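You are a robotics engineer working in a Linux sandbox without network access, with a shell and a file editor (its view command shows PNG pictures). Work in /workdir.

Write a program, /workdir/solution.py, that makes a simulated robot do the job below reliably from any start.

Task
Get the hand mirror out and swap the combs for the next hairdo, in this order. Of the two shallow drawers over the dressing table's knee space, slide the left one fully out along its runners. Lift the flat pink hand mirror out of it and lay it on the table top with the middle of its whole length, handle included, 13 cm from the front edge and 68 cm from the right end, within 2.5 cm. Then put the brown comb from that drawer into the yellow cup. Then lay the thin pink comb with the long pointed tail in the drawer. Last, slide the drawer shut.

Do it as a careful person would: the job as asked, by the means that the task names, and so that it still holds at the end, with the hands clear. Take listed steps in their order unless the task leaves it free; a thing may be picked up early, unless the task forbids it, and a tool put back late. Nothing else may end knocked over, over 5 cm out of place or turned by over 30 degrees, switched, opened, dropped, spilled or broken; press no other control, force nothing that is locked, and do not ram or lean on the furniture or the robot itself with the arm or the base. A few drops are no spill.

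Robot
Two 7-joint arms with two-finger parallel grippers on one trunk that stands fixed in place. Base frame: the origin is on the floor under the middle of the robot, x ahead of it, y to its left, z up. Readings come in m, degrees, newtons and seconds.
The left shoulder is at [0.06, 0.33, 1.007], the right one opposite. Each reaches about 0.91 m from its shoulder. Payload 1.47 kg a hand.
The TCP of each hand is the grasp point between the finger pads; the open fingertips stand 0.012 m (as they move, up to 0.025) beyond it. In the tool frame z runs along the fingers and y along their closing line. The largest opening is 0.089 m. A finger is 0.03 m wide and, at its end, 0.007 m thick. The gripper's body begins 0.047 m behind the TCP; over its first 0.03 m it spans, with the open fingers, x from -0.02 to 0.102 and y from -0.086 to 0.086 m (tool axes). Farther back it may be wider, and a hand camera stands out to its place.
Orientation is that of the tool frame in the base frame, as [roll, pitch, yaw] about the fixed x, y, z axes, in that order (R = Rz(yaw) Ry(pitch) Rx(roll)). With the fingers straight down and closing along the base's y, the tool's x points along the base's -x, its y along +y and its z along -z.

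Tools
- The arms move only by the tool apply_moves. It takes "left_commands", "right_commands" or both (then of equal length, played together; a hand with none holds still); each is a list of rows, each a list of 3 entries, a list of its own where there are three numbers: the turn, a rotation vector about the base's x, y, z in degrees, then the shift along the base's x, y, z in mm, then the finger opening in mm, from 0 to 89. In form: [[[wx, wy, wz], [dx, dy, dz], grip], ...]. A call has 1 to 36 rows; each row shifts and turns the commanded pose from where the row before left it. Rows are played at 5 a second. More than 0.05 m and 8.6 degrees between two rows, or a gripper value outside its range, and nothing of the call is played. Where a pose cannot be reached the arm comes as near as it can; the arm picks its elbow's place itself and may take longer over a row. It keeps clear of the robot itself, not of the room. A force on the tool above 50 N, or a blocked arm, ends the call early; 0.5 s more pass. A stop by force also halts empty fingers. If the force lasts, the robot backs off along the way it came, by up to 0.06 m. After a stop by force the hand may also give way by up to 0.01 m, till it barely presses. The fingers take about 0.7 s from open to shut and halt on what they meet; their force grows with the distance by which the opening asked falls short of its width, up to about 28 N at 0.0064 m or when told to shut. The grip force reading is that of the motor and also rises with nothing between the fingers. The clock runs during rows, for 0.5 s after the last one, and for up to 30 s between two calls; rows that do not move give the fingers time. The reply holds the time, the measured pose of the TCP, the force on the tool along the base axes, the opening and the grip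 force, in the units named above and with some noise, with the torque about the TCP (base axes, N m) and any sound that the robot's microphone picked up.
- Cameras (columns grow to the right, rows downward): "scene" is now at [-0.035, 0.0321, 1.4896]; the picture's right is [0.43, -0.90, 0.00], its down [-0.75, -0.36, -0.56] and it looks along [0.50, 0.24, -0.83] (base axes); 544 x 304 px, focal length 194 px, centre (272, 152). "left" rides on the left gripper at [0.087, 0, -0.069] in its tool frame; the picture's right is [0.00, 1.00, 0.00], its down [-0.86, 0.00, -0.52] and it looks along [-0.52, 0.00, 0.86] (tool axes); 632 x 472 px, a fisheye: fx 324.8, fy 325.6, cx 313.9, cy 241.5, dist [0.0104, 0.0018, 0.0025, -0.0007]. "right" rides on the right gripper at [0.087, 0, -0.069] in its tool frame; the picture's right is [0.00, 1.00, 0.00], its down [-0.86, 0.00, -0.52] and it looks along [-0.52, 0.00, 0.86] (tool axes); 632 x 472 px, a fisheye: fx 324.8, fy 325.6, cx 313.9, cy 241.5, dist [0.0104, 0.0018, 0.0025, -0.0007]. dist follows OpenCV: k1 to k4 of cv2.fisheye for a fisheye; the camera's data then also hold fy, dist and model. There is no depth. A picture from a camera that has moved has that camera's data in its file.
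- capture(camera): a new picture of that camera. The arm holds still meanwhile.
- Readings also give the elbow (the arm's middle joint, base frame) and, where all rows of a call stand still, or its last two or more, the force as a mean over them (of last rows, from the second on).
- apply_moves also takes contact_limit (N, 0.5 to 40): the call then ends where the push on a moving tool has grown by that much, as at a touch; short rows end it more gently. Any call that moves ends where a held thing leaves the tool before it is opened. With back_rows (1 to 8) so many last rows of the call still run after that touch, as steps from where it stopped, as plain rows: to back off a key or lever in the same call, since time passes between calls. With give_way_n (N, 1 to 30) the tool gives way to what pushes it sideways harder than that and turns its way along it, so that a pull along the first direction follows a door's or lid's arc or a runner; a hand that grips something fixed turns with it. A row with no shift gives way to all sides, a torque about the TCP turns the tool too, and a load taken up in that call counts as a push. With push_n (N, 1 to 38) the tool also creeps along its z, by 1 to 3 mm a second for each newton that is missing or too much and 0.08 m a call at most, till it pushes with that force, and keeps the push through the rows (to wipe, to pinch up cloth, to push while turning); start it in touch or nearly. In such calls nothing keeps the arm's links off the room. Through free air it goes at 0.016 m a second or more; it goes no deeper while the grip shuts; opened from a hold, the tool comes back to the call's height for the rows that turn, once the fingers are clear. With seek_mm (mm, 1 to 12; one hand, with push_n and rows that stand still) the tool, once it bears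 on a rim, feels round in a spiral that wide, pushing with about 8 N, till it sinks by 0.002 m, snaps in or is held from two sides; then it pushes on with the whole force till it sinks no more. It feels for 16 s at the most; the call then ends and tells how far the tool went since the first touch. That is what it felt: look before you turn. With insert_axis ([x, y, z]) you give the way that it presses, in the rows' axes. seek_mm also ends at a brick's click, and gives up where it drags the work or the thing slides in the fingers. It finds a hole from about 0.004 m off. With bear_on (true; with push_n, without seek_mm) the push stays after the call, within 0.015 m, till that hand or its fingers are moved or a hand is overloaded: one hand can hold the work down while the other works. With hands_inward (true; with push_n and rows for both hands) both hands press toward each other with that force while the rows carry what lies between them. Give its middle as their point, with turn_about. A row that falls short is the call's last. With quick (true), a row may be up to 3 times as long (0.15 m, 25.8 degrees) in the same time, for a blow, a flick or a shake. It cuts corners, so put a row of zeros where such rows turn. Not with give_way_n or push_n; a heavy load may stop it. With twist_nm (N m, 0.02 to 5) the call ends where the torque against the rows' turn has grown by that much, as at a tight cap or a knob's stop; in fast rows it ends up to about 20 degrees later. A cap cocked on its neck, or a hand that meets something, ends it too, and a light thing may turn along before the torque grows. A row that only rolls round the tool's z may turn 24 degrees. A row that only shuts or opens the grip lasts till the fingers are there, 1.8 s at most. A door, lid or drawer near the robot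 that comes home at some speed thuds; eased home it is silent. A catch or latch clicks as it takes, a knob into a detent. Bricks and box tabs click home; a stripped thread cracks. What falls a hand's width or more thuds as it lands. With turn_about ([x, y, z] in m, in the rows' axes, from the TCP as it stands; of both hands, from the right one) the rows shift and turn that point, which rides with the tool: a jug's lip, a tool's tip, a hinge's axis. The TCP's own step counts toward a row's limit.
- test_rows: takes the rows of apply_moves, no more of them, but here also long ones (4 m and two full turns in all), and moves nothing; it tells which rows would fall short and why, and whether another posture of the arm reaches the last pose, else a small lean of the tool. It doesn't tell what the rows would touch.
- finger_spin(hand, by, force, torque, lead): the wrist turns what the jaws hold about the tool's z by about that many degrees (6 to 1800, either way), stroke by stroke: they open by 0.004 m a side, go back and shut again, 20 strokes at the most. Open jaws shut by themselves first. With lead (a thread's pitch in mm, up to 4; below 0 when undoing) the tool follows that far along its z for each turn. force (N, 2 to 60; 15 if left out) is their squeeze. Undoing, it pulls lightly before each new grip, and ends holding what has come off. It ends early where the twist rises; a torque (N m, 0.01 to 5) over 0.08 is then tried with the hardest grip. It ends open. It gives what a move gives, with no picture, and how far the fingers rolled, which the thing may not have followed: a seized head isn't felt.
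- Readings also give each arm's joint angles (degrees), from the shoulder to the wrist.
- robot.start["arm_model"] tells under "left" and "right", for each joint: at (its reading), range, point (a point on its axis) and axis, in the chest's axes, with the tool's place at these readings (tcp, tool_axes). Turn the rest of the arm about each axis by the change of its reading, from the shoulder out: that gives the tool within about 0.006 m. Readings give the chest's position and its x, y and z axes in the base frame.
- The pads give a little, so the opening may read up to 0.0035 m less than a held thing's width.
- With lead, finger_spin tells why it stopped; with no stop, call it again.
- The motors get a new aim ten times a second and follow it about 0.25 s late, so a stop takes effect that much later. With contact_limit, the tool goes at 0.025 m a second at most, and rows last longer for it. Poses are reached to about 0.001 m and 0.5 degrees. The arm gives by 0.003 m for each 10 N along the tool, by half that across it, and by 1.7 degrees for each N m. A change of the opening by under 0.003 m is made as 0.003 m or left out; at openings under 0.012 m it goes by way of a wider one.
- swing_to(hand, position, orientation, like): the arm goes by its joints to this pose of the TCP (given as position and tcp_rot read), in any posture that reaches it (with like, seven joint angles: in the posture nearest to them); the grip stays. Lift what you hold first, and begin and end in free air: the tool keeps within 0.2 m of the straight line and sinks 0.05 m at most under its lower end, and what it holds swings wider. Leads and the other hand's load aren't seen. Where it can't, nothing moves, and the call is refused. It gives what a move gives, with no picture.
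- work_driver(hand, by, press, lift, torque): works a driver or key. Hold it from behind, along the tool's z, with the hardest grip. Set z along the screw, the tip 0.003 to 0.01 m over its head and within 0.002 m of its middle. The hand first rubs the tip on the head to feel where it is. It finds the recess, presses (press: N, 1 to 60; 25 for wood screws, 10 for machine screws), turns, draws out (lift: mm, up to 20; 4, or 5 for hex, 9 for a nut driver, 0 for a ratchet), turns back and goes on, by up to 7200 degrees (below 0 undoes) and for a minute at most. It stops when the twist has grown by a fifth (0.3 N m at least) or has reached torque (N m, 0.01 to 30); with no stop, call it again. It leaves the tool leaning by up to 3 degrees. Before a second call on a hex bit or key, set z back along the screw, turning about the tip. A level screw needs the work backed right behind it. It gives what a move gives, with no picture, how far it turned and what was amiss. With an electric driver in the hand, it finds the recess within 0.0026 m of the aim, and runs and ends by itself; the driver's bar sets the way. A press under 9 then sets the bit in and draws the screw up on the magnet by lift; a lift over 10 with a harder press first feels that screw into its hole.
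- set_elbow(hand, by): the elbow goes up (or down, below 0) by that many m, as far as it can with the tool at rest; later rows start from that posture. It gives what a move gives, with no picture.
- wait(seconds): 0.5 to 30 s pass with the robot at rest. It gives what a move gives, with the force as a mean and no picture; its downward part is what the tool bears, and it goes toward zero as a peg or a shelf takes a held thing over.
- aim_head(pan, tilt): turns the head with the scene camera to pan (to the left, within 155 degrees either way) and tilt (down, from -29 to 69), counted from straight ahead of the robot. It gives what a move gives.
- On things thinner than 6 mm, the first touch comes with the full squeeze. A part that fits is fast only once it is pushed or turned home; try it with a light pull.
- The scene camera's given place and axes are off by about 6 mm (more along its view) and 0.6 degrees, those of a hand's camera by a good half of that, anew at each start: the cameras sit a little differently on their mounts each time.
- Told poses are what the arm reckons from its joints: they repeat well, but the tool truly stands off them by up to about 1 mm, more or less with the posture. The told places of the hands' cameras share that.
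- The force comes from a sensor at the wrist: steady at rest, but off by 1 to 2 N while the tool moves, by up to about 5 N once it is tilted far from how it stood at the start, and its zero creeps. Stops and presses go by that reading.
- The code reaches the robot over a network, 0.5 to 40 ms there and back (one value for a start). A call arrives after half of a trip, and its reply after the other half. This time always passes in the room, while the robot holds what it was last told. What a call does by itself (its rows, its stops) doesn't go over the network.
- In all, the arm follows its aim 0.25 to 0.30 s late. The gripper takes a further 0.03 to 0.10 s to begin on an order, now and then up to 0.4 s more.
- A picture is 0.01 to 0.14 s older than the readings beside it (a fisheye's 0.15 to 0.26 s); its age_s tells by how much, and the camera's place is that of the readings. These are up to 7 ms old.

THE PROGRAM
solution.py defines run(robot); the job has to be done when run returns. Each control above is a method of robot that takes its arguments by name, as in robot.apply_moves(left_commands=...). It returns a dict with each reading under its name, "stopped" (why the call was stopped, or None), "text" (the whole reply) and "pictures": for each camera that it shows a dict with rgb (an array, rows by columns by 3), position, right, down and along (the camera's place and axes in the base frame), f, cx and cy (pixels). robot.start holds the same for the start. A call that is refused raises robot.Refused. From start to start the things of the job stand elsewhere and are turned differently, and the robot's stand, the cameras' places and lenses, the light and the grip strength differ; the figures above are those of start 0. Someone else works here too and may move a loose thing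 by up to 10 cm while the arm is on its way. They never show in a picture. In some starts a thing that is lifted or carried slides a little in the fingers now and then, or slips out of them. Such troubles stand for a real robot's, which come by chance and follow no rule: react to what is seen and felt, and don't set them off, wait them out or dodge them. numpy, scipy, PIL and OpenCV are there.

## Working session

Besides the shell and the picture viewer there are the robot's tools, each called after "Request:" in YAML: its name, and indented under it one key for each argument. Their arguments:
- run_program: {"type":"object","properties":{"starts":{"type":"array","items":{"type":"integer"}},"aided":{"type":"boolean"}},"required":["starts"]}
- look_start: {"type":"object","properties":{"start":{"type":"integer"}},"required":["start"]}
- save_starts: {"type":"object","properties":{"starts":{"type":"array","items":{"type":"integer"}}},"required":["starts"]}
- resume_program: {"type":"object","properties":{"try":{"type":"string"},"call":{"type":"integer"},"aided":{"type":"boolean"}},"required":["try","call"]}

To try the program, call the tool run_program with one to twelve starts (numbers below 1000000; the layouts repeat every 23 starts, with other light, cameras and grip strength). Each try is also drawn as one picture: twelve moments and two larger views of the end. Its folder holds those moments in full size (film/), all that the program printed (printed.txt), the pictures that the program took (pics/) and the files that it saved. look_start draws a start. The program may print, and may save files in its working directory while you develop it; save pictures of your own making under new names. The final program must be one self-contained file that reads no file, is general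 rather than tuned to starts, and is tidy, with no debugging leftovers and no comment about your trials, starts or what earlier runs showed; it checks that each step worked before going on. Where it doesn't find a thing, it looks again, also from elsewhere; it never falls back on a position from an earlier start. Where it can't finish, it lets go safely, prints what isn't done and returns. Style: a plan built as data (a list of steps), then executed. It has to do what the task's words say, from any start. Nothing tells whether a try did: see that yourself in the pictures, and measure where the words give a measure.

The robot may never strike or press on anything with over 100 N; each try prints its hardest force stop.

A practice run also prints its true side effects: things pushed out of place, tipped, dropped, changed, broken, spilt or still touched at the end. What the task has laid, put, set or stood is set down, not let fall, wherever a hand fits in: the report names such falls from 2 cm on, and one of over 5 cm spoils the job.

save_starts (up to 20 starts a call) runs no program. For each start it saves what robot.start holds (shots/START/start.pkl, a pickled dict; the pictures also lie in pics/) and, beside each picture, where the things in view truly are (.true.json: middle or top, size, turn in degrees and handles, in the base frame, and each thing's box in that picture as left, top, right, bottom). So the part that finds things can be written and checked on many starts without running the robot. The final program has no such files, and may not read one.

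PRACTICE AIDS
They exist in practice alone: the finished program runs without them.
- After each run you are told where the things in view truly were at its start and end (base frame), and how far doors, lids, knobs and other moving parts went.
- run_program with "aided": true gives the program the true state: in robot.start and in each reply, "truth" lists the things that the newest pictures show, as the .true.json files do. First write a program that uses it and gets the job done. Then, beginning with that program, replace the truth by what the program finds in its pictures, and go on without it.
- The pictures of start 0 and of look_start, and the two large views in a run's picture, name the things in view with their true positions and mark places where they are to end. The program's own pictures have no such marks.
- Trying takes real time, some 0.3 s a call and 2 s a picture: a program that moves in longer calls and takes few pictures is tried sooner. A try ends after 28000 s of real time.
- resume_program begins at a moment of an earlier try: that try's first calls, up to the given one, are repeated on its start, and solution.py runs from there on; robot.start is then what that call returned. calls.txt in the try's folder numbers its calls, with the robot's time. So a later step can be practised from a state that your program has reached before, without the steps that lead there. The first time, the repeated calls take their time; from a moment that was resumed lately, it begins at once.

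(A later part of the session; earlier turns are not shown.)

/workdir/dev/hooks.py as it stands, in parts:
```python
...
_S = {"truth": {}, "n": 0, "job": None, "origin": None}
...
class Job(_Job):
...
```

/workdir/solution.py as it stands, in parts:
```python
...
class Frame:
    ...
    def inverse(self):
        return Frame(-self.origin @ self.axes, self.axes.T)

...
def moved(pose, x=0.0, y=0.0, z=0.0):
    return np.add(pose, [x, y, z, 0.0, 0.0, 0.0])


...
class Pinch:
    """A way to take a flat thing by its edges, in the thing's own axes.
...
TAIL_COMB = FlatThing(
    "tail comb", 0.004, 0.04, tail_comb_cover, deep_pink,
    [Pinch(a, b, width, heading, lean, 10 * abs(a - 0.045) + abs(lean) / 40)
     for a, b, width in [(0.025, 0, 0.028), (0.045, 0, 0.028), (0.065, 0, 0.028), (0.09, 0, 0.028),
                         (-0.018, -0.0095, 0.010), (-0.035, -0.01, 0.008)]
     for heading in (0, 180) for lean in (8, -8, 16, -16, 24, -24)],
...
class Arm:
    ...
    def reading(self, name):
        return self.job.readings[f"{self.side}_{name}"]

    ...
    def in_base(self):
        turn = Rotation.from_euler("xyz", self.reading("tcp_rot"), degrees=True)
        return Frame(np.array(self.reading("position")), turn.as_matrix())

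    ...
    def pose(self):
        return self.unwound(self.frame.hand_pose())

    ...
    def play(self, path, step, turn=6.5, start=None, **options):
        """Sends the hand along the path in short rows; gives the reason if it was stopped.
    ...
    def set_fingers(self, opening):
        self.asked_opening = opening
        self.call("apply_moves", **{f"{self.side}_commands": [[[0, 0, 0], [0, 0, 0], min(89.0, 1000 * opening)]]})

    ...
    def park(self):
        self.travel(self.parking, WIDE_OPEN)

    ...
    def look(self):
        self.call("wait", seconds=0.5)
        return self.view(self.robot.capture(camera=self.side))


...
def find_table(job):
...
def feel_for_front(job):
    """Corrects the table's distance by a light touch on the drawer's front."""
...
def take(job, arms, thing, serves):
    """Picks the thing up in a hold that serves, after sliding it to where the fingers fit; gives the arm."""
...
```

Request:
run_program:
  starts: [0,2,3,5,9,11,13,18]
  aided: true

```text
start 0: the program ran to its end; ended at 291 s after 180 calls; force stops 0; side effects: tail comb is still touched; picture: runs/025_start0/film.png
truly, at the start (base frame, m): left shallow drawer middle [0.764, 0.182, 0.665], slid to 0.0 (shut 0.0, open 0.32); dressing table front strip top [0.73, -0.2, 0.76], turned -90.0 degrees; plastic cup middle [0.643, 0.124, 0.81], turned 57.0 degrees; pink tail comb middle [0.758, 0.151, 0.762], turned 72.0 degrees; tablet power button middle [0.509, 0.523, 0.951], slid to -0.0 (shut 0.0, open 0.001); grey tablet middle [0.455, 0.525, 0.856], turned -39.0 degrees; tray release button middle [0.397, 0.422, 0.74], slid to -0.0 (shut 0.0, open 0.006); grey tablet stand middle [0.452, 0.521, 0.813], turned -39.0 degrees
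truly, at the end (base frame, m): left shallow drawer middle [0.444, 0.182, 0.665], slid to 0.32 (shut 0.0, open 0.32); hand mirror middle [0.73, -0.1, 0.766], turned -60.0 degrees; dressing table front strip top [0.73, -0.2, 0.76], turned -90.0 degrees; comb middle [0.656, 0.137, 0.846], turned -136.0 degrees; plastic cup middle [0.643, 0.124, 0.81], turned 57.0 degrees; pink tail comb middle [0.734, 0.164, 0.92], turned 73.0 degrees; left shallow drawer tray top [0.502, 0.183, 0.65], turned -90.0 degrees; hairbrush middle [0.901, 0.245, 0.78], turned -82.0 degrees; pink hair bobble middle [0.875, 0.1, 0.764], turned -80.0 degrees; pink elastic middle [0.891, 0.103, 0.763]; nail brush middle [0.661, 0.182, 0.667], turned -90.0 degrees; spray trigger middle [1.047, 0.211, 0.901], turned to -0.0 degrees (shut 0.0, open 18.0); yellow hair bobble middle [0.88, 0.035, 0.764], turned -105.0 degrees; yellow elastic middle [0.896, 0.031, 0.763]; white spray head middle [1.057, 0.183, 0.862], turned -70.0 degrees; pink claw clip middle [0.987, 0.106, 0.783], turned -70.0 degrees
truly, parts that move: left shallow drawer slides from 0 (shut) to 320 (open) mm: 0 at the start, 0 to 320 on the way, 320 at the end; tablet power button slides from 0 (shut) to 1 (open) mm: -0 at the start, -0 to -0 on the way, -0 at the end; tray release button slides from 0 (shut) to 6 (open) mm: -0 at the start, -0 to -0 on the way, -0 at the end; high chair tray slides from 0 (shut) to 70 (open) mm: 0 at the start, 0 to 0 on the way, 0 at the end; right little drawer slides from 0 (shut) to 52 (open) mm: 0 at the start, 0 to 0 on the way, 0 at the end; middle little drawer slides from 0 (shut) to 52 (open) mm: 0 at the start, 0 to 0 on the way, 0 at the end; right shallow drawer slides from 0 (shut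) to 320 (open) mm: 0 at the start, 0 to 0 on the way, 0 at the end; pink claw clip jaw turns from 0 (shut) to 58 (open) degrees: -0 at the start, -0 to -0 on the way, -0 at the end
Trying to lay the tail comb in the drawer: there is no free way for the left arm.
Trying to lay the tail comb in the drawer: there is no free way for the left arm.
Trying to let go: there is no free way for the left arm.
Trying to let go: there is no free way for the left arm.
Trying to let go: there is no free way for the left arm.
Trying to let go: there is no free way for the left arm.
Not done: lay the tail comb in the drawer; slide the drawer shut; take the hands clear.

start 2: the program ran to its end; ended at 356 s after 217 calls; force stops 0; side effects: none; picture: runs/025_start2/film.png
truly, at the start (base frame, m): left shallow drawer middle [0.814, 0.032, 0.665], slid to 0.0 (shut 0.0, open 0.32); dressing table front strip top [0.78, -0.35, 0.76], turned -90.0 degrees; plastic cup middle [0.828, 0.004, 0.81], turned 119.0 degrees; pink tail comb middle [0.759, 0.176, 0.762], turned 43.0 degrees; grey tablet middle [0.505, 0.375, 0.856], turned -39.0 degrees; grey tablet stand middle [0.502, 0.371, 0.813], turned -39.0 degrees; tray release button middle [0.447, 0.272, 0.74], slid to -0.0 (shut 0.0, open 0.006); high chair tray middle [0.449, 0.428, 0.741], slid to 0.0 (shut 0.0, open 0.07)
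truly, at the end (base frame, m): left shallow drawer middle [0.814, 0.032, 0.665], slid to 0.0 (shut 0.0, open 0.32); hand mirror middle [0.781, -0.249, 0.766], turned -60.0 degrees; dressing table front strip top [0.78, -0.35, 0.76], turned -90.0 degrees; comb middle [0.839, 0.011, 0.846], turned 24.0 degrees; plastic cup middle [0.822, 0.003, 0.81], turned 120.0 degrees; pink tail comb middle [0.802, 0.032, 0.652], turned -90.0 degrees; grey tablet middle [0.505, 0.375, 0.856], turned -39.0 degrees; grey tablet stand middle [0.502, 0.371, 0.813], turned -39.0 degrees; white teddy bear middle [0.821, 0.485, 0.816]; pink silk peony middle [0.91, 0.58, 0.937], turned -63.0 degrees; high chair tray middle [0.449, 0.428, 0.741], slid to 0.0 (shut 0.0, open 0.07); tray release button middle [0.447, 0.272, 0.74], slid to -0.0 (shut 0.0, open 0.006); cream heart pot middle [0.935, 0.558, 0.914], turned -90.0 degrees; right little drawer middle [0.926, 0.485, 0.806], slid to 0.0 (shut 0.0, open 0.052); purple wide-tooth comb middle [0.936, -0.359, 0.762], turned -87.0 degrees; middle little drawer middle [0.925, 0.571, 0.806], slid to 0.0 (shut 0.0, open 0.052)
truly, parts that move: left shallow drawer slides from 0 (shut) to 320 (open) mm: 0 at the start, 0 to 320 on the way, 0 at the end; tray release button slides from 0 (shut) to 6 (open) mm: -0 at the start, -0 to -0 on the way, -0 at the end; high chair tray slides from 0 (shut) to 70 (open) mm: 0 at the start, 0 to 0 on the way, 0 at the end; right little drawer slides from 0 (shut) to 52 (open) mm: 0 at the start, 0 to 0 on the way, 0 at the end; tablet power button slides from 0 (shut) to 1 (open) mm: -0 at the start, -0 to -0 on the way, -0 at the end; middle little drawer slides from 0 (shut) to 52 (open) mm: 0 at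 the start, 0 to 0 on the way, 0 at the end; right shallow drawer slides from 0 (shut) to 320 (open) mm: 0 at the start, 0 to 0 on the way, 0 at the end; spray trigger turns from 0 (shut) to 18 (open) degrees: -0 at the start, -0 to -0 on the way, -0 at the end
Trying to put the brown comb into the yellow cup: the cup is out of reach.
The job is done.

start 3: the program ran to its end; ended at 430 s after 264 calls; force stops 0; side effects: none; picture: runs/025_start3/film.png
truly, at the start (base frame, m): left shallow drawer middle [0.764, 0.082, 0.665], slid to 0.0 (shut 0.0, open 0.32); dressing table front strip top [0.73, -0.3, 0.76], turned -90.0 degrees; plastic cup middle [0.704, 0.007, 0.81], turned 145.0 degrees; pink tail comb middle [0.693, 0.198, 0.762], turned -30.0 degrees; tablet power button middle [0.509, 0.423, 0.951], slid to -0.0 (shut 0.0, open 0.001); grey tablet middle [0.455, 0.425, 0.856], turned -39.0 degrees; tray release button middle [0.397, 0.322, 0.74], slid to -0.0 (shut 0.0, open 0.006); grey tablet stand middle [0.452, 0.421, 0.813], turned -39.0 degrees
truly, at the end (base frame, m): left shallow drawer middle [0.764, 0.082, 0.665], slid to 0.0 (shut 0.0, open 0.32); hand mirror middle [0.728, -0.203, 0.766], turned -60.0 degrees; dressing table front strip top [0.73, -0.3, 0.76], turned -90.0 degrees; comb middle [0.722, 0.016, 0.846], turned 28.0 degrees; plastic cup middle [0.705, 0.007, 0.81], turned 146.0 degrees; pink tail comb middle [0.751, 0.079, 0.652], turned -90.0 degrees; grey tablet middle [0.455, 0.425, 0.856], turned -39.0 degrees; grey tablet stand middle [0.452, 0.421, 0.813], turned -39.0 degrees; white teddy bear middle [0.771, 0.535, 0.816]; pink silk peony middle [0.86, 0.63, 0.937], turned -63.0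 degrees; high chair tray middle [0.399, 0.478, 0.741], slid to 0.0 (shut 0.0, open 0.07); tray release button middle [0.397, 0.322, 0.74], slid to -0.0 (shut 0.0, open 0.006); cream heart pot middle [0.885, 0.608, 0.914], turned -90.0 degrees; right little drawer middle [0.876, 0.535, 0.806], slid to 0.0 (shut 0.0, open 0.052); purple wide-tooth comb middle [0.886, -0.309, 0.762], turned -87.0 degrees; middle little drawer middle [0.875, 0.621, 0.806], slid to 0.0 (shut 0.0, open 0.052)
truly, parts that move: left shallow drawer slides from 0 (shut) to 320 (open) mm: 0 at the start, 0 to 320 on the way, 0 at the end; tablet power button slides from 0 (shut) to 1 (open) mm: -0 at the start, -0 to -0 on the way, -0 at the end; tray release button slides from 0 (shut) to 6 (open) mm: -0 at the start, -0 to -0 on the way, -0 at the end; high chair tray slides from 0 (shut) to 70 (open) mm: 0 at the start, 0 to 0 on the way, 0 at the end; right little drawer slides from 0 (shut) to 52 (open) mm: 0 at the start, 0 to 0 on the way, 0 at the end; middle little drawer slides from 0 (shut) to 52 (open) mm: 0 at the start, 0 to 0 on the way, 0 at the end; right shallow drawer slides from 0 (shut) to 320 (open) mm: 0 at the start, 0 to 0 on the way, 0 at the end; spray trigger turns from 0 (shut) to 18 (open) degrees: -0 at the start, -0 to -0 on the way, -0 at the end
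Trying to put the brown comb into the yellow cup: stopped in row 25 (right hand): the held thing left the tool; the commanded pose is now the measured one.
Trying to put the brown comb into the yellow cup: the cup is out of reach.
The job is done.

start 5: the program ran to its end; ended at 231 s after 140 calls; force stops 0; side effects: tail comb is still touched; picture: runs/025_start5/film.png
truly, at the start (base frame, m): left shallow drawer middle [0.764, 0.132, 0.665], slid to 0.0 (shut 0.0, open 0.32); dressing table front strip top [0.73, -0.25, 0.76], turned -90.0 degrees; plastic cup middle [0.636, 0.088, 0.81], turned 11.0 degrees; pink tail comb middle [0.706, 0.155, 0.762], turned -87.0 degrees; tablet power button middle [0.51, 0.473, 0.951], slid to -0.0 (shut 0.0, open 0.001); grey tablet middle [0.455, 0.475, 0.856], turned -40.0 degrees; grey tablet stand middle [0.452, 0.471, 0.813], turned -40.0 degrees; tray release button middle [0.397, 0.372, 0.74], slid to -0.0 (shut 0.0, open 0.006)
truly, at the end (base frame, m): left shallow drawer middle [0.444, 0.132, 0.665], slid to 0.3199 (shut 0.0, open 0.32); hand mirror middle [0.73, -0.149, 0.766], turned -60.0 degrees; dressing table front strip top [0.73, -0.25, 0.76], turned -90.0 degrees; comb middle [0.651, 0.099, 0.846], turned -145.0 degrees; plastic cup middle [0.636, 0.088, 0.81], turned 11.0 degrees; pink tail comb middle [0.746, 0.153, 0.92], turned -89.0 degrees; left shallow drawer tray top [0.502, 0.132, 0.65], turned -90.0 degrees; hairbrush middle [0.901, 0.195, 0.78], turned -82.0 degrees; pink hair bobble middle [0.875, 0.05, 0.764], turned -80.0 degrees; pink elastic middle [0.891, 0.053, 0.763]; nail brush middle [0.643, 0.132, 0.667], turned -90.0 degrees; yellow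 hair bobble middle [0.88, -0.015, 0.764], turned -105.0 degrees; yellow elastic middle [0.896, -0.019, 0.763]; spray trigger middle [1.047, 0.161, 0.901], turned to -0.0 degrees (shut 0.0, open 18.0); pink claw clip middle [0.987, 0.056, 0.783], turned -70.0 degrees; white spray head middle [1.057, 0.133, 0.862], turned -70.0 degrees
truly, parts that move: left shallow drawer slides from 0 (shut) to 320 (open) mm: 0 at the start, 0 to 320 on the way, 319.9 at the end; tablet power button slides from 0 (shut) to 1 (open) mm: -0 at the start, -0 to -0 on the way, -0 at the end; tray release button slides from 0 (shut) to 6 (open) mm: -0 at the start, -0 to -0 on the way, -0 at the end; high chair tray slides from 0 (shut) to 70 (open) mm: 0 at the start, 0 to 0 on the way, 0 at the end; right little drawer slides from 0 (shut) to 52 (open) mm: 0 at the start, 0 to 0 on the way, 0 at the end; middle little drawer slides from 0 (shut) to 52 (open) mm: 0 at the start, 0 to 0 on the way, 0 at the end; right shallow drawer slides from 0 (shut) to 320 (open) mm: 0 at the start, 0 to 0 on the way, 0 at the end; pink claw clip jaw turns from 0 (shut) to 58 (open) degrees: -0 at the start, -0 to -0 on the way, -0 at the end
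Trying to lay the tail comb in the drawer: there is no free way for the left arm.
Trying to let go: there is no free way for the left arm.
Trying to let go: there is no free way for the left arm.
Trying to let go: there is no free way for the left arm.
Trying to let go: there is no free way for the left arm.
Not done: lay the tail comb in the drawer; slide the drawer shut; take the hands clear.

start 9: the program ran to its end; ended at 418 s after 278 calls; force stops 0; side effects: none; picture: runs/025_start9/film.png
truly, at the start (base frame, m): left shallow drawer middle [0.814, 0.132, 0.665], slid to 0.0 (shut 0.0, open 0.32); dressing table front strip top [0.78, -0.25, 0.76], turned -90.0 degrees; plastic cup middle [0.687, 0.201, 0.81], turned -158.0 degrees; pink tail comb middle [0.834, 0.297, 0.762], turned -72.0 degrees; tablet power button middle [0.559, 0.473, 0.951], slid to -0.0 (shut 0.0, open 0.001); grey tablet middle [0.505, 0.475, 0.856], turned -39.0 degrees
truly, at the end (base frame, m): left shallow drawer middle [0.494, 0.132, 0.665], slid to 0.32 (shut 0.0, open 0.32); hand mirror middle [0.78, -0.149, 0.766], turned -30.0 degrees; dressing table front strip top [0.78, -0.25, 0.76], turned -90.0 degrees; comb middle [0.702, 0.213, 0.846], turned -141.0 degrees; plastic cup middle [0.687, 0.201, 0.81], turned -158.0 degrees; pink tail comb middle [0.766, 0.297, 0.762], turned -81.0 degrees; left shallow drawer tray top [0.552, 0.132, 0.65], turned -90.0 degrees; tablet power button middle [0.559, 0.473, 0.951], slid to -0.0 (shut 0.0, open 0.001); grey tablet middle [0.505, 0.475, 0.856], turned -39.0 degrees; grey tablet stand middle [0.502, 0.471, 0.813], turned -39.0 degrees; white teddy bear middle [0.821, 0.585, 0.816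]; pink silk peony middle [0.91, 0.68, 0.937], turned -63.0 degrees; high chair tray middle [0.449, 0.528, 0.741], slid to 0.0 (shut 0.0, open 0.07); tray release button middle [0.447, 0.372, 0.74], slid to -0.0 (shut 0.0, open 0.006); cream heart pot middle [0.935, 0.658, 0.914], turned -90.0 degrees; right little drawer middle [0.926, 0.585, 0.806], slid to 0.0 (shut 0.0, open 0.052)
truly, parts that move: left shallow drawer slides from 0 (shut) to 320 (open) mm: 0 at the start, 0 to 320 on the way, 320 at the end; tablet power button slides from 0 (shut) to 1 (open) mm: -0 at the start, -0 to -0 on the way, -0 at the end; high chair tray slides from 0 (shut) to 70 (open) mm: 0 at the start, 0 to 0 on the way, 0 at the end; tray release button slides from 0 (shut) to 6 (open) mm: -0 at the start, -0 to -0 on the way, -0 at the end; right little drawer slides from 0 (shut) to 52 (open) mm: 0 at the start, 0 to 0 on the way, 0 at the end; middle little drawer slides from 0 (shut) to 52 (open) mm: 0 at the start, 0 to 0 on the way, 0 at the end; right shallow drawer slides from 0 (shut) to 320 (open) mm: 0 at the start, 0 to 0 on the way, 0 at the end; clip box lid turns from 0 (shut) to 105 (open) degrees: -0 at the start, -0 to -0 on the way, -0 at the end
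Trying to lay the tail comb in the drawer: the hands cannot get at the tail comb.
Trying to lay the tail comb in the drawer: there is no free way for the left arm.
Trying to lay the tail comb in the drawer: there is no free way for the left arm.
Trying to lay the tail comb in the drawer: there is no free way for the left arm.
Not done: lay the tail comb in the drawer; slide the drawer shut; take the hands clear.

start 11: the program ran to its end; ended at 275 s after 160 calls; force stops 0; side effects: none; picture: runs/025_start11/film.png
truly, at the start (base frame, m): left shallow drawer middle [0.814, 0.082, 0.665], slid to 0.0 (shut 0.0, open 0.32); dressing table front strip top [0.78, -0.3, 0.76], turned -90.0 degrees; plastic cup middle [0.832, 0.124, 0.81], turned -33.0 degrees; pink tail comb middle [0.763, 0.222, 0.762], turned -178.0 degrees; tablet power button middle [0.56, 0.423, 0.951], slid to -0.0 (shut 0.0, open 0.001); grey tablet middle [0.505, 0.425, 0.856], turned -40.0 degrees; tray release button middle [0.447, 0.322, 0.74], slid to -0.0 (shut 0.0, open 0.006); grey tablet stand middle [0.502, 0.421, 0.813], turned -40.0 degrees
truly, at the end (base frame, m): left shallow drawer middle [0.814, 0.082, 0.665], slid to 0.0 (shut 0.0, open 0.32); hand mirror middle [0.783, -0.2, 0.766], turned -30.0 degrees; dressing table front strip top [0.78, -0.3, 0.76], turned -90.0 degrees; comb middle [0.846, 0.137, 0.846], turned -137.0 degrees; plastic cup middle [0.832, 0.124, 0.81], turned -32.0 degrees; pink tail comb middle [0.801, 0.082, 0.652], turned 90.0 degrees; grey tablet middle [0.505, 0.425, 0.856], turned -40.0 degrees; grey tablet stand middle [0.502, 0.421, 0.813], turned -40.0 degrees; white teddy bear middle [0.821, 0.535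, 0.816]; high chair tray middle [0.449, 0.478, 0.741], slid to 0.0 (shut 0.0, open 0.07); pink silk peony middle [0.91, 0.63, 0.937], turned -63.0 degrees; tray release button middle [0.447, 0.322, 0.74], slid to -0.0 (shut 0.0, open 0.006); cream heart pot middle [0.935, 0.608, 0.914], turned -90.0 degrees; right little drawer middle [0.926, 0.535, 0.806], slid to 0.0 (shut 0.0, open 0.052); purple wide-tooth comb middle [0.936, -0.309, 0.762], turned -87.0 degrees; middle little drawer middle [0.926, 0.621, 0.806], slid to 0.0 (shut 0.0, open 0.052)
truly, parts that move: left shallow drawer slides from 0 (shut) to 320 (open) mm: 0 at the start, 0 to 320 on the way, 0 at the end; tablet power button slides from 0 (shut) to 1 (open) mm: -0 at the start, -0 to -0 on the way, -0 at the end; tray release button slides from 0 (shut) to 6 (open) mm: -0 at the start, -0 to -0 on the way, -0 at the end; high chair tray slides from 0 (shut) to 70 (open) mm: 0 at the start, 0 to 0 on the way, 0 at the end; right little drawer slides from 0 (shut) to 52 (open) mm: 0 at the start, 0 to 0 on the way, 0 at the end; middle little drawer slides from 0 (shut) to 52 (open) mm: 0 at the start, 0 to 0 on the way, 0 at the end; right shallow drawer slides from 0 (shut) to 320 (open) mm: 0 at the start, 0 to 0 on the way, 0 at the end; spray trigger turns from 0 (shut) to 18 (open) degrees: -0 at the start, -0 to -0 on the way, -0 at the end
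The job is done.

start 13: the program ran to its end; ended at 245 s after 151 calls; force stops 0; side effects: none; picture: runs/025_start13/film.png
truly, at the start (base frame, m): left shallow drawer middle [0.764, 0.082, 0.665], slid to 0.0 (shut 0.0, open 0.32); dressing table front strip top [0.73, -0.3, 0.76], turned -90.0 degrees; plastic cup middle [0.722, -0.003, 0.81], turned -122.0 degrees; pink tail comb middle [0.697, 0.121, 0.762], turned -32.0 degrees; tablet power button middle [0.51, 0.423, 0.951], slid to -0.0 (shut 0.0, open 0.001); grey tablet middle [0.455, 0.425, 0.856], turned -40.0 degrees; grey tablet stand middle [0.452, 0.421, 0.813], turned -40.0 degrees; tray release button middle [0.397, 0.322, 0.74], slid to -0.0 (shut 0.0, open 0.006); high chair tray middle [0.399, 0.478, 0.741], slid to 0.0 (shut 0.0, open 0.07)
truly, at the end (base frame, m): left shallow drawer middle [0.764, 0.082, 0.665], slid to 0.0 (shut 0.0, open 0.32); hand mirror middle [0.729, -0.194, 0.766], turned -60.0 degrees; dressing table front strip top [0.73, -0.3, 0.76], turned -90.0 degrees; comb middle [0.738, 0.006, 0.846], turned -152.0 degrees; plastic cup middle [0.722, -0.003, 0.81], turned -122.0 degrees; pink tail comb middle [0.751, 0.085, 0.652], turned -90.0 degrees; grey tablet middle [0.455, 0.425, 0.856], turned -40.0 degrees; grey tablet stand middle [0.452, 0.421, 0.813], turned -40.0 degrees; white teddy bear middle [0.771, 0.535, 0.816]; pink silk peony middle [0.86, 0.63, 0.937], turned -63.0 degrees; high chair tray middle [0.399, 0.478, 0.741], slid to 0.0 (shut 0.0, open 0.07); cream heart pot middle [0.885, 0.608, 0.914], turned -90.0 degrees; tray release button middle [0.397, 0.322, 0.74], slid to -0.0 (shut 0.0, open 0.006);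 right little drawer middle [0.876, 0.535, 0.806], slid to 0.0 (shut 0.0, open 0.052); purple wide-tooth comb middle [0.886, -0.309, 0.762], turned -87.0 degrees; middle little drawer middle [0.876, 0.621, 0.806], slid to 0.0 (shut 0.0, open 0.052)
truly, parts that move: left shallow drawer slides from 0 (shut) to 320 (open) mm: 0 at the start, 0 to 320 on the way, 0 at the end; tablet power button slides from 0 (shut) to 1 (open) mm: -0 at the start, -0 to -0 on the way, -0 at the end; tray release button slides from 0 (shut) to 6 (open) mm: -0 at the start, -0 to -0 on the way, -0 at the end; high chair tray slides from 0 (shut) to 70 (open) mm: 0 at the start, 0 to 0 on the way, 0 at the end; right little drawer slides from 0 (shut) to 52 (open) mm: 0 at the start, 0 to 0 on the way, 0 at the end; middle little drawer slides from 0 (shut) to 52 (open) mm: 0 at the start, 0 to 0 on the way, 0 at the end; right shallow drawer slides from 0 (shut) to 320 (open) mm: 0 at the start, 0 to 0 on the way, 0 at the end; pink claw clip jaw turns from 0 (shut) to 58 (open) degrees: -0 at the start, -0 to -0 on the way, -0 at the end
The job is done.

start 18: the program ran to its end; ended at 411 s after 250 calls; force stops 0; side effects: tail comb was dropped, not set down; pink tail comb was let fall 12 cm into its place; picture: runs/025_start18/film.png
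truly, at the start (base frame, m): left shallow drawer middle [0.814, 0.082, 0.665], slid to 0.0 (shut 0.0, open 0.32); dressing table front strip top [0.78, -0.3, 0.76], turned -90.0 degrees; plastic cup middle [0.782, 0.122, 0.81], turned 112.0 degrees; pink tail comb middle [0.848, 0.18, 0.762], turned 90.0 degrees; tablet power button middle [0.559, 0.423, 0.951], slid to -0.0 (shut 0.0, open 0.001); grey tablet middle [0.505, 0.425, 0.856], turned -39.0 degrees; tray release button middle [0.447, 0.322, 0.74], slid to -0.0 (shut 0.0, open 0.006); grey tablet stand middle [0.502, 0.421, 0.813], turned -39.0 degrees; high chair tray middle [0.449, 0.478, 0.741], slid to 0.0 (shut 0.0, open 0.07)
truly, at the end (base frame, m): left shallow drawer middle [0.814, 0.082, 0.665], slid to 0.0 (shut 0.0, open 0.32); hand mirror middle [0.783, -0.187, 0.766], turned -30.0 degrees; dressing table front strip top [0.78, -0.3, 0.76], turned -90.0 degrees; comb middle [0.798, 0.132, 0.846], turned -148.0 degrees; plastic cup middle [0.782, 0.122, 0.81], turned 112.0 degrees; pink tail comb middle [0.866, 0.144, 0.652], turned 8.0 degrees; grey tablet middle [0.505, 0.425, 0.856], turned -39.0 degrees; grey tablet stand middle [0.502, 0.421, 0.813], turned -39.0 degrees; white teddy bear middle [0.821, 0.535, 0.816]; pink silk peony middle [0.91, 0.63, 0.937], turned -63.0 degrees; high chair tray middle [0.449, 0.478, 0.741], slid to 0.0 (shut 0.0, open 0.07); cream heart pot middle [0.935, 0.608, 0.914], turned -90.0 degrees; tray release button middle [0.447, 0.322, 0.74], slid to -0.0 (shut 0.0, open 0.006); right little drawer middle [0.926, 0.535, 0.806], slid to 0.0 (shut 0.0, open 0.052); purple wide-tooth comb middle [0.936, -0.309, 0.762], turned -87.0 degrees; middle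 little drawer middle [0.925, 0.621, 0.806], slid to 0.0 (shut 0.0, open 0.052)
truly, parts that move: left shallow drawer slides from 0 (shut) to 320 (open) mm: 0 at the start, 0 to 320 on the way, 0 at the end; tablet power button slides from 0 (shut) to 1 (open) mm: -0 at the start, -0 to -0 on the way, -0 at the end; tray release button slides from 0 (shut) to 6 (open) mm: -0 at the start, -0 to -0 on the way, -0 at the end; high chair tray slides from 0 (shut) to 70 (open) mm: 0 at the start, 0 to 0 on the way, 0 at the end; right little drawer slides from 0 (shut) to 52 (open) mm: 0 at the start, 0 to 0 on the way, 0 at the end; middle little drawer slides from 0 (shut) to 52 (open) mm: 0 at the start, 0 to 0 on the way, 0 at the end; right shallow drawer slides from 0 (shut) to 320 (open) mm: 0 at the start, 0 to 0 on the way, 0 at the end; spray trigger turns from 0 (shut) to 18 (open) degrees: -0 at the start, -0 to -0 on the way, -0 at the end
Trying to lay the tail comb in the drawer: stopped in row 7 (left hand): the held thing left the tool; the commanded pose is now the measured one.
Trying to lay the tail comb in the drawer: stopped in row 5 (left hand): the held thing left the tool; the commanded pose is now the measured one.
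Trying to lay the tail comb in the drawer: stopped in row 12 (left hand): the held thing left the tool; the commanded pose is now the measured one.
The job is done.
```

```bash
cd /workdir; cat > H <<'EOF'
#!/bin/bash
# H pattern : grips and how long they held
for s in "$@"; do echo $s; /workdir/L $s "STEP lay the hand" 250 | grep -E '^[0-9]+ [lr] t|action Grasp' | sed -E 's/^([0-9]+) ([lr]) t([0-9.]+) \[[-0-9.]+ [-0-9.]+ ([0-9.]+).* F \[([^]]*)\] o ([0-9.]+) ([0-9.]+).*/\1 \2 \3 \6 \7 \4 \5/; s/.*along=([-0-9.]+).*heading=([0-9]+), lean=([-0-9]+).*/A a\1 h\2 l\3/' | awk '$1=="A"{a=$0;next} {h=($5>12&&$4>0.003); if(h&&!p){t0=$3;s=$1" "$2" o"$4" f"$5" z"$6" Fz"$9} if(!h&&p&&a){print "  ",a,s,"held",$3-t0,($4<0.003?"LOST":"ok"),"z"$6;a=""} p=h; t=$3} END{if(p)print "  ",a,s,"still held",t-t0}'; done
EOF
chmod +x H; ./H 025_start18 025_start3 025_start2 025_start0 025_start5; ./G 025_start18 | sed -n '/STEP lay the tail/,$p' | grep -E "in hand|load est|SETB" | cut -c1-110;  ./G 025_start3 | sed -n '/STEP put/,/STEP lay/p' | grep -E "in hand|load est|SETB" | cut -c1-110; ./G 025_start2 | sed -n '/STEP put/,/STEP lay/p' | grep -E "in hand|load est|SETB|dipped" | cut -c1-110; grep -h -m1 "no route" runs/025_start{0,5,9}/log.txt
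```

```text
025_start18
   A a-0.021 h0 l0 49 r o0.0211 f19.3 z0.6746 Fz2.5 held 20.9 ok z0.787
   A a-0.05 h180 l8 92 r o0.0403 f19.9 z0.6752 Fz2.2 held 21.1 ok z0.919
   A a0.045 h0 l8 148 l o0.0281 f19.6 z0.7868 Fz2.8 held 4.9 LOST z0.8247
   A a0.045 h0 l8 177 l o0.0281 f19.9 z0.7864 Fz2.4 held 1.7 LOST z0.8253
   A a0.045 h0 l8 203 l o0.0281 f19.9 z0.7866 Fz2.7 held 5.8 LOST z0.811
025_start3
   A a-0.021 h0 l0 49 r o0.0208 f27.4 z0.6746 Fz2.9 held 20.2 ok z0.7918
   A a0.05 h0 l8 92 r o0.0399 f28.1 z0.6762 Fz1.7 held 9.8 LOST z1.0267
   A a0.05 h0 l-8 142 r o0.0399 f28.3 z0.6762 Fz2.1 held 19.5 ok z0.68
   A a-0.05 h180 l-8 188 r o0.0399 f28.0 z0.6757 Fz2.1 held 21.7 ok z0.896
   A a0.045 h0 l8 225 l o0.0281 f27.9 z0.787 Fz2.9 held 15.7 ok z0.6772
025_start2
   A a-0.021 h0 l0 43 r o0.0209 f27.4 z0.6752 Fz1.8 held 21 ok z0.7868
   A a-0.05 h180 l-8 94 r o0.0401 f27.3 z0.6763 Fz4.4 held 14.8 ok z0.6773
   A a0.05 h0 l-8 140 r o0.0401 f27.8 z0.6759 Fz3.0 held 24.7 ok z0.8925
   A a0.045 h0 l16 178 l o0.0281 f27.9 z0.7876 Fz3.2 held 15.6 ok z0.6774
025_start0
   A a-0.021 h0 l0 48 r o0.0215 f27.6 z0.6737 Fz2.7 held 20.6 ok z0.7886
   A a-0.05 h180 l8 89 r o0.04 f28.0 z0.6747 Fz3.2 held 20.5 ok z0.9174
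   A a0.065 h0 l-8 134 l o0.028 f27.9 z0.787 Fz2.9 held 13.4 ok z0.7869
   A a0.065 h0 l8 169 l o0.028 f27.9 z0.7869 Fz2.3 still held 15.2
025_start5
   A a-0.021 h0 l0 41 r o0.022 f27.8 z0.6746 Fz2.7 held 21.4 ok z0.7864
   A a0.05 h0 l8 82 r o0.04 f28.0 z0.6762 Fz2.9 held 20.5 ok z0.9191
   A a-0.035 h0 l8 129 l o0.0088 f27.4 z0.787 Fz1.9 still held 15.6
 in hand 0.0115 0.0 like 0.89 before 0.0 0.81
 load est [0.1122 0.2162 0.8009] sag 0.0 true [0.1124 0.216 0.8 ] 0
SETBACK lay the tail comb in the drawer stopped in row 7 (left hand): the held thing left the tool; the comman
SETBACK lay the tail comb in the drawer stopped in row 5 (left hand): the held thing left the tool; the comman
 in hand -0.0007 0.0 like 0.84 before 0.0 0.83
 load est [0.0349 0.1845 0.8007] sag 0.0 true [0.0341 0.1827 0.8 ] 0
SETBACK lay the tail comb in the drawer stopped in row 12 (left hand): the held thing left the tool; the comma
 in hand 0.0035 10.0 like 0.77 before 0.0 0.71
 load est [-0.1006 0.0092 0.7027] sag 10.0 true [-0.0987 0.0037 0.706 ] 4
SETBACK put the brown comb into the yellow cup stopped in row 25 (right hand): the held thing left the tool; t
 in hand 0.0043 5.0 like 0.72 before 0.0 0.62
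 load est [-0.1326 -0.0115 0.7067] sag 5.0 true [-0.1277 -0.0124 0.71 ] 180
SETBACK put the brown comb into the yellow cup the cup is out of reach
 in hand 0.0043 9.2 like 0.62 before 5.0 0.60
 load est [-0.1674 0.0005 0.6779] sag 5.0 true [-0.1687 -0.0015 0.681 ] 175
 in hand 0.0000 5.8 like 0.57 before 0.0 0.57
 load est [-0.1664 -0.0007 0.7106] sag 0.0 true [-0.1687 -0.0025 0.711 ] 180
 in hand 0.0028 0.0 like 0.78 before 0.0 0.77
 load est [0.1197 -0.0645 0.9726] sag 0.0 true [0.1204 -0.0657 0.969 ] 98
 in hand -0.0050 7.2 like 0.69 before 0.0 0.53
 load est [-0.117 -0.021 0.7051] sag 7.25 true [-0.1128 -0.02 0.71 ] 0
SETBACK put the brown comb into the yellow cup the cup is out of reach
 in hand 0.0000 7.2 like 0.73 before 7.2 0.73
 load est [-0.112 -0.0207 0.6768] sag 7.25 true [-0.1078 -0.02 0.682 ] 7
 in hand 0.0035 7.0 like 0.68 before 0.0 0.57
 load est [-0.1127 -0.0225 0.706 ] sag 7.0 true [-0.1078 -0.022 0.711 ] 0
 in hand -0.0027 3.5 like 0.75 before 7.0 0.71
 load est [0.1991 -0.0234 0.9753] sag 7.0 true [0.1942 -0.026 0.971 ] 82
 dipped True [-0.0001 0.0001 -0.0002 -0.3089 -0.0993 0.3184]
  no route [ 0.1498  0.0352  0.8255 73.9642 -8.1    -0.1987] [ -0.167   -0.0536   0.7014 -90.      -8.       0.    ] [np.float64(0.021412185741259332), np.float64(0.019499999999999795)]
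  no route [  0.1397   0.0449   0.8253 -88.85     7.9     -0.    ] [ -0.177    0.0235   0.7013 -90.       8.      -0.    ] [np.float64(0.017960440612084322), np.float64(0.019499999999999795)]
  no route [ 0.1055  0.1933  0.8255 99.743  -8.      0.0993] [ -0.157   -0.0235   0.7013 -90.      -8.       0.    ] [np.float64(0.020230105266296317), np.float64(0.019499999999999795)]
```

```bash
cd /workdir; cat > dev/exp_hold.py <<'EOF'

def _run(robot):
    job = Job(robot); find_table(job); feel_for_front(job); job.right.park()
    T = TAIL_COMB
    kinds = {"teeth8": (0.045, 0, 0.028, 8), "root8": (-0.018, -0.0095, 0.010, 8), "teeth24": (0.045, 0, 0.028, 24)}
    for rep in range(4):
        for name, (a, b, w, lean) in kinds.items():
            T.pinches = [Pinch(a, b, w, h, lean, 0) for h in (0, 180)]
            try:
                arm = take(job, [job.left], T, lambda a, l: True)
                t0 = job.readings["time"]
                o, f = arm.opening, arm.reading("grasp_force"); p = arm.pose; rel = []
                for i in range(4):
                    rel.append(np.round(1000 * arm.in_base.inverse()(_S["truth"]["pink tail comb"]["centre"])))
                    st = arm.play([p + [-0.02, 0, 0.01, 8, 0, 0], p + [0, 0, 0.005, -8, 0, 0], p], 0.002, 1.5)
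                    if arm.opening < 0.002: break
                    arm.look()
                print(name, "o", o, "f", f, "LOST" if arm.opening < 0.002 else "held", round(job.readings["time"] - t0), *rel)
                if arm.opening > 0.002:
                    arm.play([moved(p, z=-0.05)], 0.003, contact_limit=4)
            except Setback as e:
                print(name, "setback", str(e)[:70], round(job.left.pose[2], 4))
            arm = job.left; arm.load = None; arm.set_fingers(arm.opening + 0.016); arm.play([moved(arm.pose, z=0.05)], 0.015)
EOF
cat src/*.py dev/hooks.py dev/exp_hold.py > solution.py
```

```text
(no output)
```

Request:
run_program:
  starts: [18,3]
  aided: true

```text
start 18: the program ran to its end; ended at 817 s after 452 calls; force stops 0; side effects: none; picture: runs/026_start18/film.png
truly, at the start (base frame, m): left shallow drawer middle [0.814, 0.082, 0.665], slid to 0.0 (shut 0.0, open 0.32); dressing table front strip top [0.78, -0.3, 0.76], turned -90.0 degrees; plastic cup middle [0.782, 0.122, 0.81], turned 112.0 degrees; pink tail comb middle [0.848, 0.18, 0.762], turned 90.0 degrees; tablet power button middle [0.559, 0.423, 0.951], slid to -0.0 (shut 0.0, open 0.001); grey tablet middle [0.505, 0.425, 0.856], turned -39.0 degrees; tray release button middle [0.447, 0.322, 0.74], slid to -0.0 (shut 0.0, open 0.006); grey tablet stand middle [0.502, 0.421, 0.813], turned -39.0 degrees; high chair tray middle [0.449, 0.478, 0.741], slid to 0.0 (shut 0.0, open 0.07)
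truly, at the end (base frame, m): left shallow drawer middle [0.814, 0.082, 0.665], slid to 0.0 (shut 0.0, open 0.32); dressing table front strip top [0.78, -0.3, 0.76], turned -90.0 degrees; plastic cup middle [0.782, 0.122, 0.81], turned 112.0 degrees; pink tail comb middle [0.733, 0.314, 0.762], turned 92.0 degrees; white teddy bear middle [0.821, 0.535, 0.816]; grey tablet middle [0.505, 0.425, 0.856], turned -39.0 degrees; grey tablet stand middle [0.502, 0.421, 0.813], turned -39.0 degrees; right little drawer middle [0.926, 0.535, 0.806], slid to 0.0 (shut 0.0, open 0.052); tray release button middle [0.447, 0.322, 0.74], slid to -0.0 (shut 0.0, open 0.006); high chair tray middle [0.449, 0.478, 0.741], slid to 0.0 (shut 0.0, open 0.07); middle little drawer middle [0.925, 0.621, 0.806], slid to 0.0 (shut 0.0, open 0.052); cream heart pot middle [0.935, 0.608, 0.914], turned -90.0 degrees; small floral chest middle [0.937, 0.621, 0.814], turned -90.0 degrees; hairbrush middle [0.951, 0.145, 0.78], turned -82.0 degrees; pink silk peony middle [0.91, 0.63, 0.937], turned -63.0 degrees; mint green storage box middle [1.05, 0.555, 0.825], turned -90.0 degrees
truly, parts that move: left shallow drawer slides from 0 (shut) to 320 (open) mm: 0 at the start, 0 to 0 on the way, 0 at the end; tablet power button slides from 0 (shut) to 1 (open) mm: -0 at the start, -0 to -0 on the way, -0 at the end; tray release button slides from 0 (shut) to 6 (open) mm: -0 at the start, -0 to -0 on the way, -0 at the end; high chair tray slides from 0 (shut) to 70 (open) mm: 0 at the start, 0 to 0 on the way, 0 at the end; right little drawer slides from 0 (shut) to 52 (open) mm: 0 at the start, 0 to 0 on the way, 0 at the end; middle little drawer slides from 0 (shut) to 52 (open) mm: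 0 at the start, 0 to 0 on the way, 0 at the end; right shallow drawer slides from 0 (shut) to 320 (open) mm: 0 at the start, 0 to 0 on the way, 0 at the end; clip box lid turns from 0 (shut) to 105 (open) degrees: -0 at the start, -0 to -0 on the way, -0 at the end
teeth8 o 0.0281 f 19.6 LOST 2 [-59.  -0.  17.]
root8 o 0.0092 f 19.9 held 31 [-35.   9.  19.] [-34.   9.  20.] [-35.   8.  20.] [-38.   8.  23.]
teeth24 o 0.0281 f 20.5 held 30 [-57.   0.   4.] [-57.  -0.   4.] [-57.  -0.   4.] [-58.   0.   4.]
teeth8 o 0.0281 f 19.8 held 30 [-59.  -1.  17.] [-59.  -0.  16.] [-59.   0.  16.] [-60.  -1.  17.]
root8 o 0.0092 f 20.0 held 31 [-35.   8.  20.] [-36.   9.  20.] [-36.   8.  20.] [-35.   9.  20.]
teeth24 o 0.0281 f 20.0 held 31 [-57.   1.   7.] [-57.   1.   7.] [-57.   1.   7.] [-57.   1.   7.]
teeth8 o 0.0281 f 19.7 held 30 [-60.  -0.  17.] [-60.   0.  17.] [-61.   1.  19.] [-60.   0.  19.]
root8 o 0.0092 f 19.7 held 30 [-35.   9.  20.] [-35.   9.  19.] [-35.   9.  20.] [-36.   9.  20.]
teeth24 o 0.0281 f 19.7 held 31 [-56.  -0.   4.] [-56.   1.   5.] [-56.  -1.   5.] [-56.  -0.   4.]
teeth8 o 0.0281 f 19.7 held 30 [-60.  -0.  17.] [-61.   0.  16.] [-61.   0.  16.] [-61.  -0.  16.]
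root8 o 0.0092 f 20.1 held 30 [-34.   9.  20.] [-34.   9.  20.] [-34.   9.  20.] [-35.   9.  20.]
teeth24 o 0.0281 f 20.3 held 30 [-56.   0.   5.] [-56.  -0.   5.] [-56.  -0.   5.] [-57.   0.   4.]

start 3: the program ran to its end; ended at 747 s after 427 calls; force stops 0; side effects: none; picture: runs/026_start3/film.png
truly, at the start (base frame, m): left shallow drawer middle [0.764, 0.082, 0.665], slid to 0.0 (shut 0.0, open 0.32); dressing table front strip top [0.73, -0.3, 0.76], turned -90.0 degrees; plastic cup middle [0.704, 0.007, 0.81], turned 145.0 degrees; pink tail comb middle [0.693, 0.198, 0.762], turned -30.0 degrees; tablet power button middle [0.509, 0.423, 0.951], slid to -0.0 (shut 0.0, open 0.001); grey tablet middle [0.455, 0.425, 0.856], turned -39.0 degrees; tray release button middle [0.397, 0.322, 0.74], slid to -0.0 (shut 0.0, open 0.006); grey tablet stand middle [0.452, 0.421, 0.813], turned -39.0 degrees
truly, at the end (base frame, m): left shallow drawer middle [0.764, 0.082, 0.665], slid to 0.0 (shut 0.0, open 0.32); dressing table front strip top [0.73, -0.3, 0.76], turned -90.0 degrees; plastic cup middle [0.704, 0.007, 0.81], turned 145.0 degrees; pink tail comb middle [0.69, 0.198, 0.762], turned -15.0 degrees; hairbrush middle [0.901, 0.145, 0.78], turned -82.0 degrees; pink hair bobble middle [0.875, 0.0, 0.764], turned -80.0 degrees; pink elastic middle [0.891, 0.003, 0.763]; yellow hair bobble middle [0.88, -0.065, 0.764], turned -105.0 degrees; clip box lid middle [1.039, 0.2, 0.804], turned to -0.0 degrees (shut 0.0, open 105.0); yellow elastic middle [0.896, -0.069, 0.763]; pink clip box middle [1.04, 0.2, 0.78], turned -90.0 degrees; pink claw clip middle [0.987, 0.006, 0.783], turned -70.0 degrees; spray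 trigger middle [1.047, 0.111, 0.901], turned to -0.0 degrees (shut 0.0, open 18.0); pink claw clip jaw middle [0.995, -0.012, 0.783], turned to -0.0 degrees (shut 0.0, open 58.0); pale blue spray bottle middle [1.06, 0.075, 0.831], turned -70.0 degrees; white spray head middle [1.057, 0.083, 0.862], turned -70.0 degrees
truly, parts that move: left shallow drawer slides from 0 (shut) to 320 (open) mm: 0 at the start, 0 to 0 on the way, 0 at the end; tablet power button slides from 0 (shut) to 1 (open) mm: -0 at the start, -0 to -0 on the way, -0 at the end; tray release button slides from 0 (shut) to 6 (open) mm: -0 at the start, -0 to -0 on the way, -0 at the end; high chair tray slides from 0 (shut) to 70 (open) mm: 0 at the start, 0 to 0 on the way, 0 at the end; right little drawer slides from 0 (shut) to 52 (open) mm: 0 at the start, 0 to 0 on the way, 0 at the end; middle little drawer slides from 0 (shut) to 52 (open) mm: 0 at the start, 0 to 0 on the way, 0 at the end; right shallow drawer slides from 0 (shut) to 320 (open) mm: 0 at the start, 0 to 0 on the way, 0 at the end; clip box lid turns from 0 (shut) to 105 (open) degrees: -0 at the start, -0 to -0 on the way, -0 at the end
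teeth8 o 0.0281 f 27.9 LOST 27 [-59.   1.  18.] [-60.   0.  17.] [-59.  -1.  18.] [-60.   1.  17.]
root8 o 0.0099 f 28.3 held 30 [ 3. -8. 26.] [ 3. -9. 27.] [ 3. -9. 26.] [ 4. -9. 26.]
teeth24 o 0.0281 f 27.5 held 30 [-56.  -0.   5.] [-56.   1.   7.] [-57.   0.   7.] [-57.   1.   7.]
teeth8 o 0.0281 f 27.4 held 30 [-61.   0.  17.] [-60.  -0.  17.] [-61.   0.  17.] [-60.   0.  17.]
root8 o 0.0099 f 27.7 held 30 [ 3. -9. 26.] [ 3. -9. 26.] [ 4. -9. 26.] [ 3. -9. 26.]
teeth24 o 0.0281 f 27.7 held 30 [-56.   1.   5.] [-56.   0.   5.] [-56.  -0.   4.] [-56.   0.   5.]
teeth8 o 0.0281 f 27.9 held 30 [-60.  -0.  17.] [-59.  -1.  18.] [-59.  -0.  18.] [-60.   0.  19.]
root8 o 0.0099 f 27.5 held 29 [ 2. -9. 26.] [ 3. -8. 26.] [ 2. -8. 26.] [ 2. -8. 26.]
teeth24 o 0.0281 f 28.5 held 31 [-57.   0.   4.] [-56.  -0.   5.] [-56.   0.   5.] [-57.  -1.   5.]
teeth8 o 0.0281 f 27.8 held 30 [-59.  -0.  18.] [-60.   1.  18.] [-59.  -0.  17.] [-60.   1.  19.]
root8 o 0.0099 f 28.0 held 29 [ 3. -9. 26.] [ 3. -9. 26.] [ 5. -9. 27.] [ 6. -9. 27.]
teeth24 o 0.0281 f 28.0 held 30 [-55.  -1.   5.] [-55.  -1.   5.] [-55.  -1.   5.] [-56.  -0.   6.]
```

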